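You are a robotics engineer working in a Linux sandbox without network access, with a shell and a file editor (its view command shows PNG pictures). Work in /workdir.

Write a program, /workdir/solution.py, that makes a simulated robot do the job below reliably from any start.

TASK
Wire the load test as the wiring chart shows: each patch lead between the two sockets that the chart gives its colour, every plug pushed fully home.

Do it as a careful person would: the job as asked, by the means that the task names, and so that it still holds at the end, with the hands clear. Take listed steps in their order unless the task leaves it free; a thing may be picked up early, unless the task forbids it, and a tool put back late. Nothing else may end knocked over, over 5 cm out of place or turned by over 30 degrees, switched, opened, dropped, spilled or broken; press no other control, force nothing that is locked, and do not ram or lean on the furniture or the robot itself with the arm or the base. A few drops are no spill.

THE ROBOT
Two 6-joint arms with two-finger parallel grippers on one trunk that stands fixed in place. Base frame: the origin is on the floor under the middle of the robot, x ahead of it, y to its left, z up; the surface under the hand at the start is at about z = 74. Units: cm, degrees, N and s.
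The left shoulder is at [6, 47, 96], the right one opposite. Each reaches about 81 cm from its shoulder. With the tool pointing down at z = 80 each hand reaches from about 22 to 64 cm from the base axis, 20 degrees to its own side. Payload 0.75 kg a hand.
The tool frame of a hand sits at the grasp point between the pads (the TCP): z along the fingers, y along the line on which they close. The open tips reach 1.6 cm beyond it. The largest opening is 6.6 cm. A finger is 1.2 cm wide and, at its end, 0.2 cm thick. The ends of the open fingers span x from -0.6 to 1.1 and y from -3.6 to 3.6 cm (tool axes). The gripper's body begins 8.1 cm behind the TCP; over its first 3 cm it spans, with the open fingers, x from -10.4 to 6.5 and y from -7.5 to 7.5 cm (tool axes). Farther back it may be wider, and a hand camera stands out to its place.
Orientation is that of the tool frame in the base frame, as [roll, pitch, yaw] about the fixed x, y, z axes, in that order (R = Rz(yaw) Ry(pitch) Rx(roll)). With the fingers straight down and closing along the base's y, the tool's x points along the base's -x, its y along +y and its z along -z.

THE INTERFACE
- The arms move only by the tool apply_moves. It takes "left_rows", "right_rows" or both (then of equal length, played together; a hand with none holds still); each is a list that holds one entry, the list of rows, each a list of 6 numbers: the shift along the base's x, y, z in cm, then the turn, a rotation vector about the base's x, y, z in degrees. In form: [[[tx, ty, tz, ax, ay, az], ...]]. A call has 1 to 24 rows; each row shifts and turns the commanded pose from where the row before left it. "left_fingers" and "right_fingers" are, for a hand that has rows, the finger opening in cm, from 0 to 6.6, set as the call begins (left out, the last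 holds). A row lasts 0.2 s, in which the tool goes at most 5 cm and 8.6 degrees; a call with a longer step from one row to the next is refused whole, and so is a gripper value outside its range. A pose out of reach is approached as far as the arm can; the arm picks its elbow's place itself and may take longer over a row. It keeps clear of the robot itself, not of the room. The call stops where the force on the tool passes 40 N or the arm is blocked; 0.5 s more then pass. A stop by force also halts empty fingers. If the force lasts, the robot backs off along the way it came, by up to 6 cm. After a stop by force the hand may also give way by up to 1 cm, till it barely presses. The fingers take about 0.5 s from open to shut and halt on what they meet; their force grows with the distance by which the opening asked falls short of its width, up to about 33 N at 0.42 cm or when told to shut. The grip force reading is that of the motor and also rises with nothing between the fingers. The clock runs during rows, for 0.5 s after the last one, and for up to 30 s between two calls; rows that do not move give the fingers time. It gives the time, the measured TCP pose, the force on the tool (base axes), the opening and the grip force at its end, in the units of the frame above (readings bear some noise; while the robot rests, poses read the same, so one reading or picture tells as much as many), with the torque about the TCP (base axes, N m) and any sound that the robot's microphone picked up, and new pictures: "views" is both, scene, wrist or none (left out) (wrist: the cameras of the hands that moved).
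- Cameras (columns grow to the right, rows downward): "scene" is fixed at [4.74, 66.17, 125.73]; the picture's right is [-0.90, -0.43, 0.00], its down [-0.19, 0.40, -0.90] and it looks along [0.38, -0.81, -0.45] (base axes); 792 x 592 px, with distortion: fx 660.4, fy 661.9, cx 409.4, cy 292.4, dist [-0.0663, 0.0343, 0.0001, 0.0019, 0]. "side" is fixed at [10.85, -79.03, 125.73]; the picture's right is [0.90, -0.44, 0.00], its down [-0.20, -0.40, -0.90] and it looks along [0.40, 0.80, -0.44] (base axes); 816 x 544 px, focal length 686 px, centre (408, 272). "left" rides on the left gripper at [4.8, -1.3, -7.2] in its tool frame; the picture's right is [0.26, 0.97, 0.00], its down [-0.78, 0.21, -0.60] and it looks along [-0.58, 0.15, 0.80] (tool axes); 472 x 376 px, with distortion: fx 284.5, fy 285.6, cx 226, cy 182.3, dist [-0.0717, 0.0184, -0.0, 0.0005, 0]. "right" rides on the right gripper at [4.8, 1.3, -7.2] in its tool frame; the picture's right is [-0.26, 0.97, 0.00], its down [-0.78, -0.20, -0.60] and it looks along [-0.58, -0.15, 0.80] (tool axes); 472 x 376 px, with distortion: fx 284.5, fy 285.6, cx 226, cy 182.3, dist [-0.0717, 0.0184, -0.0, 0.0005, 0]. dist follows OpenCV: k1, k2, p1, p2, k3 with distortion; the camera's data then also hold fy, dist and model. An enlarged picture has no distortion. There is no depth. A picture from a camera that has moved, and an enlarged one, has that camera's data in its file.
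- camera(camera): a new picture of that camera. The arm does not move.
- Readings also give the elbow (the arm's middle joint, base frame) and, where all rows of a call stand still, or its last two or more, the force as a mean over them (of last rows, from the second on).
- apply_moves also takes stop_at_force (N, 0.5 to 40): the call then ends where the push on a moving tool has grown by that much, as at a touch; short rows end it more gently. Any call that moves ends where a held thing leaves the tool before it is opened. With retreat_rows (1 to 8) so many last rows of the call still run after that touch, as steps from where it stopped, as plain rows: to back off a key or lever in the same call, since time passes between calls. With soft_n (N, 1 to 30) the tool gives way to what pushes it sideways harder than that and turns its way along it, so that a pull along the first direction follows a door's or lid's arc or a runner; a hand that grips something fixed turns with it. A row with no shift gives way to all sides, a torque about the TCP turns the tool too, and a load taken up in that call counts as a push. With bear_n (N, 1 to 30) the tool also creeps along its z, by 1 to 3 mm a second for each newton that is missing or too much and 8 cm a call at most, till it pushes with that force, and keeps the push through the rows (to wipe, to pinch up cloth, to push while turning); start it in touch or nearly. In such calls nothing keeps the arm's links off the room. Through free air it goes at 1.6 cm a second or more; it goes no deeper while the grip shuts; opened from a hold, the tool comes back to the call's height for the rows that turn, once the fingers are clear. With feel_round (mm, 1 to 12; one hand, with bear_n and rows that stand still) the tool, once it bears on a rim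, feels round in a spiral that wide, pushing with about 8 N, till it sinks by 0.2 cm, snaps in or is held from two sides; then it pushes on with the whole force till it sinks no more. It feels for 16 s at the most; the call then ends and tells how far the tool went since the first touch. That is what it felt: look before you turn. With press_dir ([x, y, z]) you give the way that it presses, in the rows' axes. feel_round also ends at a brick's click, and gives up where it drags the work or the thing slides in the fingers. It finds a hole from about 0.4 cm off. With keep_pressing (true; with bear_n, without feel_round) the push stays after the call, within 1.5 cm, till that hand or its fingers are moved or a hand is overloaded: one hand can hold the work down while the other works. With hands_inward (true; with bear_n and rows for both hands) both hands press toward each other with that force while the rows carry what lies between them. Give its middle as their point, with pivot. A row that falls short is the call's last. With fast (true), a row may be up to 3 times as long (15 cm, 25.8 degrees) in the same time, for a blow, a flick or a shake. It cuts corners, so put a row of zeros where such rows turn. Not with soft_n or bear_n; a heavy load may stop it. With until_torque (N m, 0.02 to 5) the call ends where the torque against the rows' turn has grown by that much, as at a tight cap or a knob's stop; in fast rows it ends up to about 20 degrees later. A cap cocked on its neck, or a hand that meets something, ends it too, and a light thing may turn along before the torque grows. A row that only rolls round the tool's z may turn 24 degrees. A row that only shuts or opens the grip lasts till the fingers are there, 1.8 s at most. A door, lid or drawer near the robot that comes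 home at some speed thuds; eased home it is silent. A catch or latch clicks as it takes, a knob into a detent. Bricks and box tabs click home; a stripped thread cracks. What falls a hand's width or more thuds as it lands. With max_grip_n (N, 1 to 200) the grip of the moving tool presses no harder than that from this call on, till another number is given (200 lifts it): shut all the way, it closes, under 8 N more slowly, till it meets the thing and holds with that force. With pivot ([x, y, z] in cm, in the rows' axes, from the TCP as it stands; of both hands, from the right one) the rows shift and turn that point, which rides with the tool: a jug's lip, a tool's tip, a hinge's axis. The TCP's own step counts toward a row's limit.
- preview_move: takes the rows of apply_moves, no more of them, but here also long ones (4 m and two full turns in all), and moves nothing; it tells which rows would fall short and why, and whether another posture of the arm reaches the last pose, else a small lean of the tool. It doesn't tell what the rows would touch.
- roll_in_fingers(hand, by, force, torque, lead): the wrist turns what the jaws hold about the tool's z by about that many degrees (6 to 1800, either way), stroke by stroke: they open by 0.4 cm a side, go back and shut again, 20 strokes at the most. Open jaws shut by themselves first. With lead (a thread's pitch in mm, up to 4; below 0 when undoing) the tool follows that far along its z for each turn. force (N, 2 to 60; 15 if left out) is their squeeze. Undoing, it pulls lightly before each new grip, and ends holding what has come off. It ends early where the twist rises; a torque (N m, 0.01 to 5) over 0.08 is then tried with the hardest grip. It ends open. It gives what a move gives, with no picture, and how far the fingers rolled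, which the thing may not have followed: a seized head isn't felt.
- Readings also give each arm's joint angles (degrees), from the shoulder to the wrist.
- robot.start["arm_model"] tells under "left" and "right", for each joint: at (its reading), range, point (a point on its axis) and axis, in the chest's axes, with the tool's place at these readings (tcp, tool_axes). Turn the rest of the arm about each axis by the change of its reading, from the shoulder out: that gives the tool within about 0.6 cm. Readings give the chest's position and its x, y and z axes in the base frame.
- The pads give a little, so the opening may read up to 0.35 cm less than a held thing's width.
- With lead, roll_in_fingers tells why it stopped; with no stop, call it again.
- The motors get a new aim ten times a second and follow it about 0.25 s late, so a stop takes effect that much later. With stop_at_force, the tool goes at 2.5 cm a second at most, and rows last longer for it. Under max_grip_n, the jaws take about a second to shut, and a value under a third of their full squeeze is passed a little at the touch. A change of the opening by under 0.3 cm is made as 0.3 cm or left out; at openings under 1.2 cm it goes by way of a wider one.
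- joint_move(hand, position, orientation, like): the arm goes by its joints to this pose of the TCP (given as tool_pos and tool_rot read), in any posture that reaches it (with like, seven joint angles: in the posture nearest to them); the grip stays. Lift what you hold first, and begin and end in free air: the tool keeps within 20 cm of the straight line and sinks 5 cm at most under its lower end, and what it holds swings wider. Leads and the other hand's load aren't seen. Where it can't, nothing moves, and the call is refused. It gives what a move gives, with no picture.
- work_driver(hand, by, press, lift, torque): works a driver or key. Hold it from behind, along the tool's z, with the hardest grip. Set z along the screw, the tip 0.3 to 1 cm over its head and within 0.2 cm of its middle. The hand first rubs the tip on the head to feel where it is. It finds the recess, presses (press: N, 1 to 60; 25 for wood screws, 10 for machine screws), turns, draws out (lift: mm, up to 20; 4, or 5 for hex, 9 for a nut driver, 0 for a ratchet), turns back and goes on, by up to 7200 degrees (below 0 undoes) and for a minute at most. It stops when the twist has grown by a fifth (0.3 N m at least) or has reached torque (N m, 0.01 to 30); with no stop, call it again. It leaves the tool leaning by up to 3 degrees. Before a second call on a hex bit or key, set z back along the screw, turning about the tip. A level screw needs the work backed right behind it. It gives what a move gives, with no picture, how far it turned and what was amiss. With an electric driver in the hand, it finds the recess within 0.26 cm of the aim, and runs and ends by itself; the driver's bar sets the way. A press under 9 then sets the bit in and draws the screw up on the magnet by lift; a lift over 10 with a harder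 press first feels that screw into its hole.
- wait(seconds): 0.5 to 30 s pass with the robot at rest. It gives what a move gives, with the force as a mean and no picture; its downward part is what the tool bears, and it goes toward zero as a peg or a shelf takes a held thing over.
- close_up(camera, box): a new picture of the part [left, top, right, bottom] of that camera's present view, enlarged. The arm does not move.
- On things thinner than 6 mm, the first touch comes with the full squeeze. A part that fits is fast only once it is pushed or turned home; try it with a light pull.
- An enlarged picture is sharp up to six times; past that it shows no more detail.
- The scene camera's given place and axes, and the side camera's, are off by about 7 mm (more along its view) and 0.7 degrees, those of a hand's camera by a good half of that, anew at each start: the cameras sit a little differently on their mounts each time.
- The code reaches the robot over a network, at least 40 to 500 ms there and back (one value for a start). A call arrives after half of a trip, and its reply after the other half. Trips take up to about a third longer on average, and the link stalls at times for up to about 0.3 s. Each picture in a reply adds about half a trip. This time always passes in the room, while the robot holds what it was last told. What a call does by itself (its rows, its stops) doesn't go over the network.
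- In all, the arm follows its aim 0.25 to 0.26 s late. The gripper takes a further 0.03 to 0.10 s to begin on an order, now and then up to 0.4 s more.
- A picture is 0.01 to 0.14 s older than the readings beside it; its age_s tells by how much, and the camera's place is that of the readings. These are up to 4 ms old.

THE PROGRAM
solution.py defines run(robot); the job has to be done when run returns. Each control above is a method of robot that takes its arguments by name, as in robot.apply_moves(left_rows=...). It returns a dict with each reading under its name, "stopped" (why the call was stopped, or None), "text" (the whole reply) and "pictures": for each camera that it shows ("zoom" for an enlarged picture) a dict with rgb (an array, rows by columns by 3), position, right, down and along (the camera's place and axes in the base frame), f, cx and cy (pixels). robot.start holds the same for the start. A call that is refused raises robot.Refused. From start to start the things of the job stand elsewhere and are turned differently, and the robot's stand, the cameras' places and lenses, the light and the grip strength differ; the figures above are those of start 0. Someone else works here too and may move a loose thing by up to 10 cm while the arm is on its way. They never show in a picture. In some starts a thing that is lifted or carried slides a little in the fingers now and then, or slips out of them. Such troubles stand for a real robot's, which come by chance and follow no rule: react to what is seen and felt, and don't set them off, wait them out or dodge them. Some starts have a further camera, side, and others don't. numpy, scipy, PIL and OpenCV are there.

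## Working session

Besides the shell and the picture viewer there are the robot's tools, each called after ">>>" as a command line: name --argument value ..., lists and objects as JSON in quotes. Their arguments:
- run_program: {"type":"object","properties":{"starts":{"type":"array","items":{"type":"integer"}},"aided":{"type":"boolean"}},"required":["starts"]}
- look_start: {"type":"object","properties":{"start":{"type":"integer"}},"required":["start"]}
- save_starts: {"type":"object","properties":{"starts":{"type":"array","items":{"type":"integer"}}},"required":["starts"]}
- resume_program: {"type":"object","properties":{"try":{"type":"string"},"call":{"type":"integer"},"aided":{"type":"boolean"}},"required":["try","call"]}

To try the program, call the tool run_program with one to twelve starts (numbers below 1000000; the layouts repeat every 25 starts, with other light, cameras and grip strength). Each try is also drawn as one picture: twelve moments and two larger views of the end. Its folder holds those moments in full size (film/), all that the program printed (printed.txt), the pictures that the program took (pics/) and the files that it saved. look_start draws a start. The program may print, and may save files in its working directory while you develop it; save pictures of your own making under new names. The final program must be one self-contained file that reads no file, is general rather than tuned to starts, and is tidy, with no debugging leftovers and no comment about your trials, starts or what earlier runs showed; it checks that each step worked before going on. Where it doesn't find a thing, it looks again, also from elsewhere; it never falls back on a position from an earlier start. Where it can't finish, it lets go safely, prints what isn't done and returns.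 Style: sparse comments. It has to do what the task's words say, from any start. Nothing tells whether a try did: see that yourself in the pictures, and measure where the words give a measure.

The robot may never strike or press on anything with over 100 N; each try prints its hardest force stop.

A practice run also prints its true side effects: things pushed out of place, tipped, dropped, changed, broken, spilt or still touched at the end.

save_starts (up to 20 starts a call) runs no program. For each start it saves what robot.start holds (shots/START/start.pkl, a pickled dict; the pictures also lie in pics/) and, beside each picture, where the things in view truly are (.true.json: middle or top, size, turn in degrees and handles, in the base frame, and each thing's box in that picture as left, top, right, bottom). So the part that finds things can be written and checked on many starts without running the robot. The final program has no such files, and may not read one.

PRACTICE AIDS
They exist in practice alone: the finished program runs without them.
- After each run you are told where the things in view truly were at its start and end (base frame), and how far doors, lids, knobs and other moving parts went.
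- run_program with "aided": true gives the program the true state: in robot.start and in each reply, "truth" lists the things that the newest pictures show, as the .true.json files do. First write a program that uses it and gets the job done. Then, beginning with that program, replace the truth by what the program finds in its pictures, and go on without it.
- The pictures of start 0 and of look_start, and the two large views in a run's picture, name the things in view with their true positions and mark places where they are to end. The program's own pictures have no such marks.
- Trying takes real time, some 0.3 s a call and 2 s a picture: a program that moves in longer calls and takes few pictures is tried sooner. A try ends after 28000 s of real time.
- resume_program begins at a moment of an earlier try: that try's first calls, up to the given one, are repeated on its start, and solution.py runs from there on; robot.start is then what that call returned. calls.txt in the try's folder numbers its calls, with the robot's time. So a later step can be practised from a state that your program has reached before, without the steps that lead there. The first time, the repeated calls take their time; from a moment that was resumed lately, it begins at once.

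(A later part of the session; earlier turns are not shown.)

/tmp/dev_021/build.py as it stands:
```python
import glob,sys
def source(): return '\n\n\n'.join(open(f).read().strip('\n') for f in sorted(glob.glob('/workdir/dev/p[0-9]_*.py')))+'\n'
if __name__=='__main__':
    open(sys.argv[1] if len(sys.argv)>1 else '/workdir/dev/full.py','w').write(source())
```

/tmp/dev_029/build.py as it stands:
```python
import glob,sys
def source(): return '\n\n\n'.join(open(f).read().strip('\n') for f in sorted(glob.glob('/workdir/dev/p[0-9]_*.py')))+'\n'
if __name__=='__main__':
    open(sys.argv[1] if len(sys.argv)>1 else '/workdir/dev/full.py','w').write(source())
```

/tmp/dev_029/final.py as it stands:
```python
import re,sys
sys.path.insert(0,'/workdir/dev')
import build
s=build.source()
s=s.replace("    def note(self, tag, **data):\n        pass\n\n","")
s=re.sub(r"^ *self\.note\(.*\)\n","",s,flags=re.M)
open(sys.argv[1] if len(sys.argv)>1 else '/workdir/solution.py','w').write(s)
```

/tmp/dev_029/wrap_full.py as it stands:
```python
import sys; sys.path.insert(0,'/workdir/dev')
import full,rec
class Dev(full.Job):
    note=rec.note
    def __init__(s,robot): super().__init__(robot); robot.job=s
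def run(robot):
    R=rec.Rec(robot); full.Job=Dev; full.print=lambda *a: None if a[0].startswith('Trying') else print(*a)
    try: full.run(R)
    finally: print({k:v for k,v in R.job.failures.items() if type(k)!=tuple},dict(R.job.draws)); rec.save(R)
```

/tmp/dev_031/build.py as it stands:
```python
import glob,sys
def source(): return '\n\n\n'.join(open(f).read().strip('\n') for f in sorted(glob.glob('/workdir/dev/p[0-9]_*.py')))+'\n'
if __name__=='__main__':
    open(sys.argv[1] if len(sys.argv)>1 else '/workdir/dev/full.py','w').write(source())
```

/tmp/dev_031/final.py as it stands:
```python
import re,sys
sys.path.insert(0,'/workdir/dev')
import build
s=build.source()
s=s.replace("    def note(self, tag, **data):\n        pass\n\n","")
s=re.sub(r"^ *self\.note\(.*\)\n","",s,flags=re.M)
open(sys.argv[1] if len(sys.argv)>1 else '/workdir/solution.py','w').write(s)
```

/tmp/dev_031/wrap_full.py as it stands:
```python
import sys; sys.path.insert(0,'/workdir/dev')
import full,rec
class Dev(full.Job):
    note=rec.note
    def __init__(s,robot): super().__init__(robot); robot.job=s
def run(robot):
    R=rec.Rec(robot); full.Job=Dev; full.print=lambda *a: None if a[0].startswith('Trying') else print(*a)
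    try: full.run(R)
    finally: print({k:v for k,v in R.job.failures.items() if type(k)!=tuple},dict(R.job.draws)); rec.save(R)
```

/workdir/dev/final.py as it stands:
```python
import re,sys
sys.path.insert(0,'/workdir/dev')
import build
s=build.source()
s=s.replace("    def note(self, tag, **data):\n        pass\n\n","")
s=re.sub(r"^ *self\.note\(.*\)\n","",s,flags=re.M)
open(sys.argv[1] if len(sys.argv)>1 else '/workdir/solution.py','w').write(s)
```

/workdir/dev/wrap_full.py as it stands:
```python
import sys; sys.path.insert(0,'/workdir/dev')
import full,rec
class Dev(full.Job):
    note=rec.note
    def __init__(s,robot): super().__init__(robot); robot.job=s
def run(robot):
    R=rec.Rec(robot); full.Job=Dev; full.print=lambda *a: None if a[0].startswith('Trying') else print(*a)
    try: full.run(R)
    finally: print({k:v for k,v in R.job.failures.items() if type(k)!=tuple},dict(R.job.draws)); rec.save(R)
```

View /workdir/v/a.png

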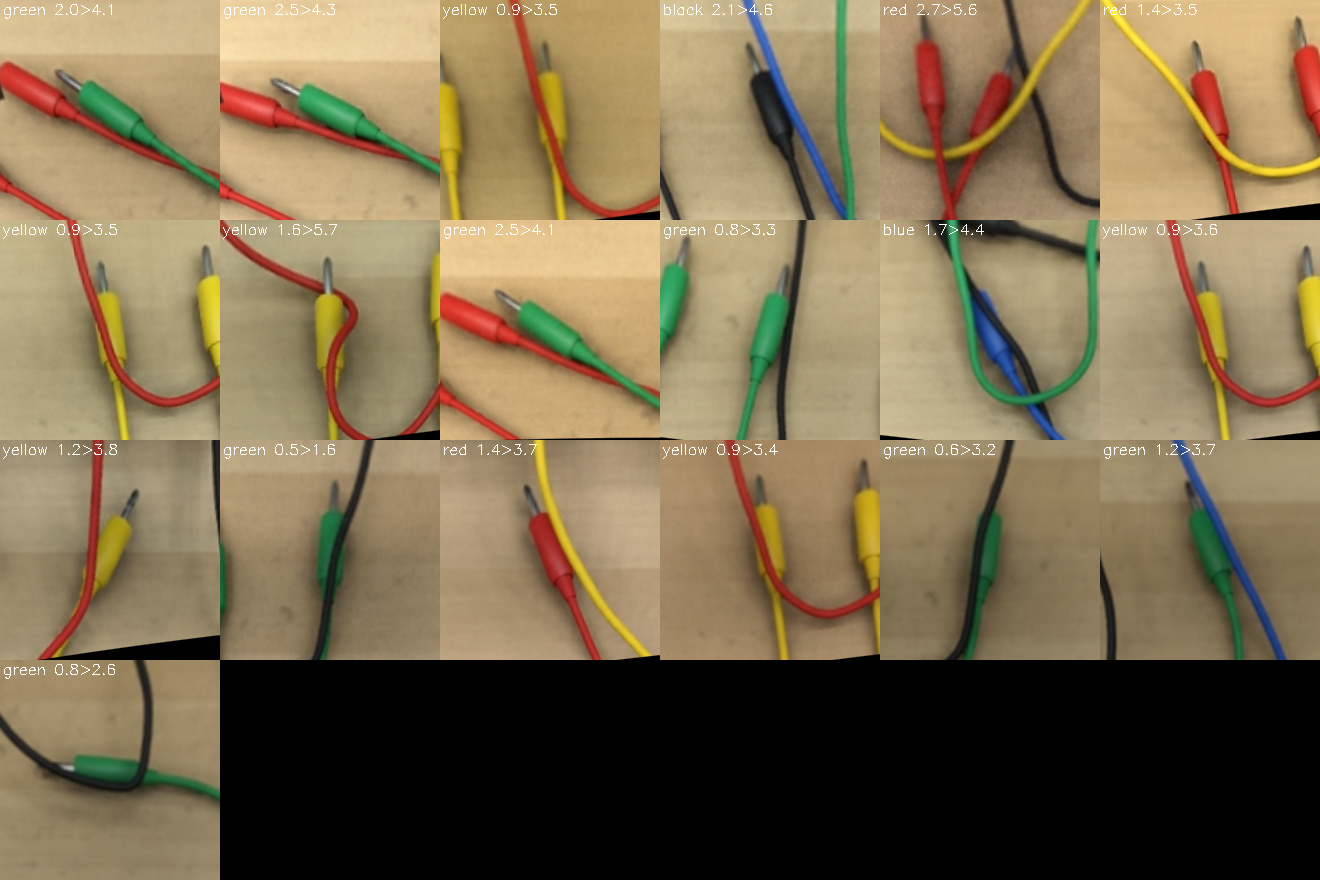

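```bash
cd /workdir; python3 dev/build.py; cp dev/wrap_full.py solution.py
```

```text
(no output)
```

>>> run_program --starts '[712,724,701,719,706,737]' --aided true

```text
start 712: the program ran to its end; ended at 752 s after 335 calls; force stops 0; side effects: none; picture: runs/040_start712/film.png
truly, at the start (base frame, cm): yellow patch lead middle [28.8, 17.1, 74.3]; yellow patch plug middle [39.8, 19.4, 74.6], turned -88.0 degrees; yellow patch plug middle [39.5, 14.6, 74.6], turned -93.0 degrees; red patch lead middle [27.3, 8.7, 74.3]; red patch plug middle [38.5, 10.8, 74.6], turned -88.0 degrees; red patch plug middle [37.9, 6.2, 74.6], turned -93.0 degrees; green patch lead middle [28.4, 1.6, 74.3]; green patch plug middle [39.6, 0.8, 74.6], turned -107.0 degrees; green patch plug middle [38.2, -3.8, 74.6], turned -106.0 degrees; black patch lead middle [35.3, -6.8, 74.3]; black patch plug middle [46.4, -5.5, 74.6], turned -96.0 degrees; black patch plug middle [45.9, -10.3, 74.6], turned -96.0 degrees; blue patch lead middle [35.2, -23.7, 74.3]; blue patch plug middle [45.4, -19.1, 74.6], turned -78.0 degrees; blue patch plug middle [46.4, -23.8, 74.6], turned -78.0 degrees; burnt power module middle [34.1, 39.0, 74.9], turned -84.0 degrees
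truly, at the end (base frame, cm): yellow patch lead middle [41.3, 7.8, 76.1]; yellow patch plug middle [50.9, 16.8, 78.0], turned -90.0 degrees; yellow patch plug middle [50.9, -1.4, 78.0], turned -91.0 degrees; red patch lead middle [40.5, 15.5, 76.1]; red patch plug middle [50.9, 21.2, 78.0], turned -91.0 degrees; red patch plug middle [50.9, 9.7, 78.0], turned -90.0 degrees; green patch lead middle [40.3, -18.3, 76.2]; green patch plug middle [51.0, -14.6, 78.0], turned -90.0 degrees; green patch plug middle [50.9, -21.0, 78.0], turned -90.0 degrees; black patch lead middle [40.5, 0.3, 76.0]; black patch plug middle [50.9, 5.3, 78.0], turned -90.0 degrees; black patch plug middle [50.9, -5.8, 78.0], turned -90.0 degrees; blue patch lead middle [40.8, -17.8, 76.2]; blue patch plug middle [50.9, -10.2, 78.0], turned -90.0 degrees; blue patch plug middle [50.9, -25.4, 78.0], turned -90.0 degrees; long thumb nut middle [34.1, 50.6, 79.6], turned -90.0 degrees
truly, parts that move: shipping carton left bottom flap turns from 90 (shut) to 0 (open) degrees: 0 at the start, 0 to 0 on the way, 0 at the end
All leads are wired as the chart shows.
{'green': 1, 'red': 1, 'black': 2, 3: 1} {'green': 1, 'red': 1, 'black': 2}

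start 724: the program ran to its end; ended at 692 s after 301 calls; force stops 0; side effects: none; picture: runs/040_start724/film.png
truly, at the start (base frame, cm): yellow patch lead middle [28.2, 24.7, 74.3]; yellow patch plug middle [38.6, 28.7, 74.6], turned -82.0 degrees; yellow patch plug middle [39.3, 24.0, 74.6], turned -82.0 degrees; red patch lead middle [27.9, 15.8, 74.3]; red patch plug middle [38.2, 19.8, 74.6], turned -81.0 degrees; red patch plug middle [39.0, 15.1, 74.6], turned -81.0 degrees; green patch lead middle [33.6, 3.4, 74.3]; green patch plug middle [41.9, 9.6, 74.6], turned -53.0 degrees; green patch plug middle [44.8, 5.7, 74.6], turned -53.0 degrees; black patch lead middle [28.0, -3.0, 74.3]; black patch plug middle [38.9, -0.2, 74.6], turned -88.0 degrees; black patch plug middle [39.0, -5.0, 74.6], turned -88.0 degrees; blue patch lead middle [36.1, -8.8, 74.2]; blue patch plug middle [46.6, -4.5, 74.6], turned -84.0 degrees; blue patch plug middle [47.1, -9.2, 74.6], turned -84.0 degrees; mains adapter box middle [39.1, -27.5, 76.0], turned -6.0 degrees
truly, at the end (base frame, cm): yellow patch lead middle [41.2, 17.8, 76.6]; yellow patch plug middle [50.9, 26.8, 78.0], turned -90.0 degrees; yellow patch plug middle [50.9, 8.6, 78.0], turned -91.0 degrees; red patch lead middle [40.5, 25.5, 76.1]; red patch plug middle [50.9, 31.2, 78.0], turned -90.0 degrees; red patch plug middle [50.9, 19.7, 78.0], turned -90.0 degrees; green patch lead middle [40.5, -6.1, 76.2]; green patch plug middle [50.9, -4.6, 78.0], turned -90.0 degrees; green patch plug middle [50.9, -11.0, 78.0], turned -90.0 degrees; black patch lead middle [40.5, 9.8, 76.1]; black patch plug middle [50.9, 15.3, 78.0], turned -90.0 degrees; black patch plug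 middle [50.9, 4.2, 78.0], turned -90.0 degrees; blue patch lead middle [40.9, -8.2, 76.1]; blue patch plug middle [50.9, -0.2, 78.0], turned -90.0 degrees; blue patch plug middle [50.9, -15.4, 78.0], turned -90.0 degrees; shipping carton left bottom flap middle [29.1, -43.5, 74.8], turned to 0.0 degrees (shut 90.0, open 0.0)
truly, parts that move: shipping carton left bottom flap turns from 90 (shut) to 0 (open) degrees: 0 at the start, 0 to 0 on the way, 0 at the end
All leads are wired as the chart shows.
{6: 1, 'green': 1, 'yellow': 1} {'green': 1, 'yellow': 1}

start 701: the program ran to its end; ended at 945 s after 389 calls; force stops 0; side effects: none; picture: runs/040_start701/film.png
truly, at the start (base frame, cm): yellow patch lead middle [28.3, 24.6, 74.3]; yellow patch plug middle [39.5, 25.5, 74.6], turned -98.0 degrees; yellow patch plug middle [38.8, 20.7, 74.6], turned -98.0 degrees; red patch lead middle [33.2, 8.8, 74.4]; red patch plug middle [41.9, 15.7, 74.6], turned -67.0 degrees; red patch plug middle [44.1, 11.4, 74.6], turned -63.0 degrees; green patch lead middle [30.1, 8.3, 74.5]; green patch plug middle [41.4, 6.3, 74.6], turned -111.0 degrees; green patch plug middle [38.3, 0.8, 74.6], turned -124.0 degrees; black patch lead middle [35.7, -6.7, 74.3]; black patch plug middle [46.7, -4.9, 74.6], turned -93.0 degrees; black patch plug middle [46.4, -9.6, 74.6], turned -93.0 degrees; blue patch lead middle [32.0, -24.7, 74.3]; blue patch plug middle [42.2, -20.0, 74.6], turned -78.0 degrees; blue patch plug middle [43.2, -24.7, 74.6], turned -78.0 degrees; mains adapter box middle [39.1, -32.5, 76.0], turned -6.0 degrees
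truly, at the end (base frame, cm): yellow patch lead middle [41.3, 12.7, 76.1]; yellow patch plug middle [50.9, 21.8, 78.0], turned -90.0 degrees; yellow patch plug middle [50.9, 3.6, 78.0], turned -90.0 degrees; red patch lead middle [41.2, 20.5, 77.5]; red patch plug middle [50.9, 26.2, 78.0], turned 90.0 degrees; red patch plug middle [50.9, 14.7, 78.0], turned 92.0 degrees; green patch lead middle [40.3, -12.2, 76.2]; green patch plug middle [50.9, -9.6, 78.0], turned -90.0 degrees; green patch plug middle [50.9, -16.0, 78.0], turned -90.0 degrees; black patch lead middle [40.5, 4.2, 76.2]; black patch plug middle [50.9, 10.3, 78.0], turned -90.0 degrees; black patch plug middle [50.9, -0.8, 78.0], turned -90.0 degrees; blue patch lead middle [40.7, -13.0, 76.6]; blue patch plug middle [50.9, -5.2, 78.0], turned -90.0 degrees; blue patch plug middle [50.9, -20.4, 78.0], turned -90.0 degrees; long thumb nut middle [34.1, 55.6, 79.6], turned -90.0 degrees
truly, parts that move: shipping carton left bottom flap turns from 90 (shut) to 0 (open) degrees: 0 at the start, 0 to 0 on the way, 0 at the end
All leads are wired as the chart shows.
{'green': 2, 0: 1, 'black': 1, 3: 1, 6: 1, 'blue': 2} {'green': 2, 'black': 1, 'blue': 2}

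start 719: the program ran to its end; ended at 901 s after 400 calls; force stops 0; side effects: none; picture: runs/040_start719/film.png
truly, at the start (base frame, cm): yellow patch lead middle [30.6, 7.7, 74.6]; yellow patch plug middle [38.7, 15.1, 74.6], turned -62.0 degrees; yellow patch plug middle [41.7, 10.7, 74.6], turned -67.0 degrees; red patch lead middle [32.9, 6.2, 74.4]; red patch plug middle [44.2, 5.8, 74.6], turned -107.0 degrees; red patch plug middle [42.7, 1.2, 74.6], turned -104.0 degrees; green patch lead middle [34.3, -16.1, 74.3]; green patch plug middle [43.1, -11.9, 74.6], turned -57.0 degrees; green patch plug middle [45.7, -15.9, 74.6], turned -57.0 degrees; black patch lead middle [28.6, -20.7, 74.3]; black patch plug middle [39.8, -20.5, 74.6], turned -102.0 degrees; black patch plug middle [38.8, -25.2, 74.6], turned -102.0 degrees; blue patch lead middle [30.0, -35.8, 74.3]; blue patch plug middle [41.0, -33.9, 74.6], turned -93.0 degrees; blue patch plug middle [40.8, -38.7, 74.6], turned -93.0 degrees; mains adapter box middle [39.1, -47.5, 76.0], turned -6.0 degrees
truly, at the end (base frame, cm): yellow patch lead middle [45.3, -3.4, 78.3]; yellow patch plug middle [50.9, 6.8, 78.0], turned 91.0 degrees; yellow patch plug middle [50.9, -11.4, 78.0], turned 90.0 degrees; red patch lead middle [42.6, 1.9, 76.3]; red patch plug middle [50.9, 11.2, 78.0], turned -90.0 degrees; red patch plug middle [50.9, -0.3, 78.0], turned -90.0 degrees; green patch lead middle [41.2, -24.6, 76.2]; green patch plug middle [50.9, -24.6, 78.0], turned -90.0 degrees; green patch plug middle [50.9, -31.0, 78.0], turned -90.0 degrees; black patch lead middle [40.5, -10.1, 76.0]; black patch plug middle [50.9, -4.7, 78.0], turned -90.0 degrees;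 black patch plug middle [50.9, -15.8, 78.0], turned -90.0 degrees; blue patch lead middle [40.8, -27.7, 76.3]; blue patch plug middle [50.9, -20.2, 78.0], turned -90.0 degrees; blue patch plug middle [50.9, -35.4, 78.0], turned -90.0 degrees; long thumb nut middle [34.1, 40.6, 79.6], turned -90.0 degrees
All leads are wired as the chart shows.
{'yellow': 4, 'black': 1, 3: 1} {'yellow': 3, 'black': 1}

start 706: the program ran to its end; ended at 720 s after 293 calls; force stops 0; side effects: none; picture: runs/040_start706/film.png
truly, at the start (base frame, cm): yellow patch lead middle [32.0, 26.7, 74.4]; yellow patch plug middle [42.3, 30.8, 74.6], turned -81.0 degrees; yellow patch plug middle [43.2, 26.5, 74.6], turned -82.0 degrees; red patch lead middle [29.5, 21.6, 74.4]; red patch plug middle [40.5, 19.9, 74.6], turned -109.0 degrees; red patch plug middle [39.1, 16.4, 74.6], turned -105.0 degrees; green patch lead middle [26.7, 3.4, 74.3]; green patch plug middle [35.9, 9.7, 74.6], turned -69.0 degrees; green patch plug middle [37.8, 5.1, 74.6], turned -69.0 degrees; black patch lead middle [35.1, 8.8, 74.2]; black patch plug middle [46.2, 10.2, 74.6], turned -95.0 degrees; black patch plug middle [45.8, 5.4, 74.6], turned -95.0 degrees; blue patch lead middle [27.3, -9.8, 74.3]; blue patch plug middle [38.5, -10.3, 74.6], turned -105.0 degrees; blue patch plug middle [37.3, -15.0, 74.6], turned -105.0 degrees; mains adapter box middle [39.1, -27.5, 76.0], turned -6.0 degrees
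truly, at the end (base frame, cm): yellow patch lead middle [41.3, 17.6, 76.2]; yellow patch plug middle [50.9, 26.8, 78.0], turned -90.0 degrees; yellow patch plug middle [50.9, 8.6, 78.0], turned -90.0 degrees; red patch lead middle [41.0, 25.6, 77.3]; red patch plug middle [50.9, 31.2, 78.0], turned 90.0 degrees; red patch plug middle [50.9, 19.7, 78.0], turned 91.0 degrees; green patch lead middle [40.2, -7.9, 76.2]; green patch plug middle [50.9, -4.6, 78.0], turned -89.0 degrees; green patch plug middle [50.9, -11.0, 78.0], turned -90.0 degrees; black patch lead middle [40.5, 9.7, 76.2]; black patch plug middle [50.9, 15.3, 78.0], turned -90.0 degrees; black patch plug middle [50.9, 4.2, 78.0], turned -90.0 degrees; blue patch lead middle [40.8, -7.8, 76.2]; blue patch plug middle [50.9, -0.2, 78.0], turned -89.0 degrees; blue patch plug middle [50.9, -15.4, 78.0], turned -90.0 degrees; shipping carton left bottom flap middle [29.1, -43.5, 74.8], turned to 0.0 degrees (shut 90.0, open 0.0)
truly, parts that move: shipping carton left bottom flap turns from 90 (shut) to 0 (open) degrees: 0 at the start, 0 to 0 on the way, 0 at the end
All leads are wired as the chart shows.
{3: 1, 'red': 0.3} {}

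start 737: the program ran to its end; ended at 695 s after 309 calls; force stops 0; side effects: none; picture: runs/040_start737/film.png
truly, at the start (base frame, cm): yellow patch lead middle [28.8, 17.1, 74.3]; yellow patch plug middle [39.8, 19.4, 74.6], turned -88.0 degrees; yellow patch plug middle [39.5, 14.6, 74.6], turned -93.0 degrees; red patch lead middle [27.3, 8.7, 74.3]; red patch plug middle [38.5, 10.8, 74.6], turned -88.0 degrees; red patch plug middle [37.9, 6.2, 74.6], turned -93.0 degrees; green patch lead middle [28.4, 1.6, 74.3]; green patch plug middle [39.6, 0.8, 74.6], turned -107.0 degrees; green patch plug middle [38.2, -3.8, 74.6], turned -106.0 degrees; black patch lead middle [35.3, -6.8, 74.3]; black patch plug middle [46.4, -5.5, 74.6], turned -96.0 degrees; black patch plug middle [45.9, -10.3, 74.6], turned -96.0 degrees; blue patch lead middle [35.2, -23.7, 74.3]; blue patch plug middle [45.4, -19.1, 74.6], turned -78.0 degrees; blue patch plug middle [46.4, -23.8, 74.6], turned -78.0 degrees; burnt power module middle [34.1, 39.0, 74.9], turned -84.0 degrees
truly, at the end (base frame, cm): yellow patch lead middle [41.3, 7.7, 76.1]; yellow patch plug middle [50.9, 16.8, 78.0], turned -90.0 degrees; yellow patch plug middle [50.9, -1.4, 78.0], turned -90.0 degrees; red patch lead middle [40.5, 15.5, 76.2]; red patch plug middle [50.9, 21.2, 78.0], turned -90.0 degrees; red patch plug middle [51.0, 9.7, 78.0], turned -90.0 degrees; green patch lead middle [40.7, -17.7, 76.7]; green patch plug middle [50.9, -21.0, 78.0], turned -90.0 degrees; green patch plug middle [50.9, -14.6, 78.0], turned -92.0 degrees; black patch lead middle [40.4, -0.1, 76.2]; black patch plug middle [50.9, 5.3, 78.0], turned -90.0 degrees; black patch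 plug middle [50.9, -5.8, 78.0], turned -90.0 degrees; blue patch lead middle [40.8, -17.8, 76.2]; blue patch plug middle [50.9, -10.2, 78.0], turned -90.0 degrees; blue patch plug middle [50.9, -25.4, 78.0], turned -90.0 degrees; long thumb nut middle [34.1, 50.6, 79.6], turned -90.0 degrees
truly, parts that move: shipping carton left bottom flap turns from 90 (shut) to 0 (open) degrees: 0 at the start, 0 to 0 on the way, 0 at the end
All leads are wired as the chart shows.
{'green': 2, 'red': 1, 'blue': 1} {'green': 2, 'red': 1, 'blue': 1}
```

```bash
cd /workdir; python3 dev/build.py; python3 dev/final.py; cp solution.py /tmp/solution_041.py; python3 -m py_compile solution.py; python3 -m pyflakes solution.py 2>/dev/null; grep -n "note(\|open(\|truth" solution.py; diff /tmp/solution_039.py solution.py; awk 'length>125' solution.py | wc -l
```

```text
674a675,681
> def long_streaks(view, likeness):
>     """The parts of a colour map that are too long to be the shaded side of a plug."""
>     solid = cv2.morphologyEx((likeness * view.clear > 0.5).astype(np.uint8), cv2.MORPH_OPEN, np.ones((3, 3), np.uint8))
>     _, labels, boxes, _ = cv2.connectedComponentsWithStats(solid)
>     return np.float32(solid * (np.hypot(*boxes[:, 2:4].T) > 5 * view.f[0] / (view.pos[2] - TABLE))[labels])
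> 
> 
682a690
>     cables = np.max([long_streaks(view, m) for c, m in maps.items() if c != colour], 0)
694,695c702,704
<                 within = view.sample(foreign, centre + sole + np.linspace(0, gap, 5)[:, None] * side)
<                 return 3 * np.sort(under.ravel())[-3:].mean() + 3 * within.mean() + 0.8 * (1.3 - gap)
---
>                 within = centre + sole + np.linspace(0, gap, 9)[:, None] * side
>                 caught = 3 * view.sample(foreign, within).mean() + 2.5 * view.sample(cables, within).max(1).mean()
>                 return 3 * np.sort(under.ravel())[-3:].mean() + caught + 0.8 * (1.3 - gap)
728a738,739
>     if colour == 'black':
>         maps[colour] *= 1 - cv2.dilate(foreign, np.ones((5, 5), np.uint8))
1135a1147,1152
>     def check_seated(self):
>         for first in range(0, SOCKETS, 2):
>             pair = sorted(self.seated & {first, first + 1})
>             if pair:
>                 self.inspect(pair)
> 
1264,1267c1281,1287
<         self.stalls[colour] = self.stalls[colour] + 1 if plugged else 0
<         if self.stalls[colour] >= 5:
<             self.stalls[colour], self.lying[colour] = 0, []
<             self.unplug(plugged[0], *self.take_hold(plugged[0]))
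---
>         self.stalls[colour, len(plugged)] += 1
>         if self.stalls[colour, len(plugged)] % 5 == 0:
>             self.lying[colour] = []
>             if plugged:
>                 self.unplug(plugged[0], *self.take_hold(plugged[0]))
>             else:
>                 self.check_seated()
1293,1294c1313
<                     for first in range(0, SOCKETS, 2):
<                         self.inspect([first, first + 1])
---
>                     self.check_seated()
1299a1319
>         self.check_seated()
0
```

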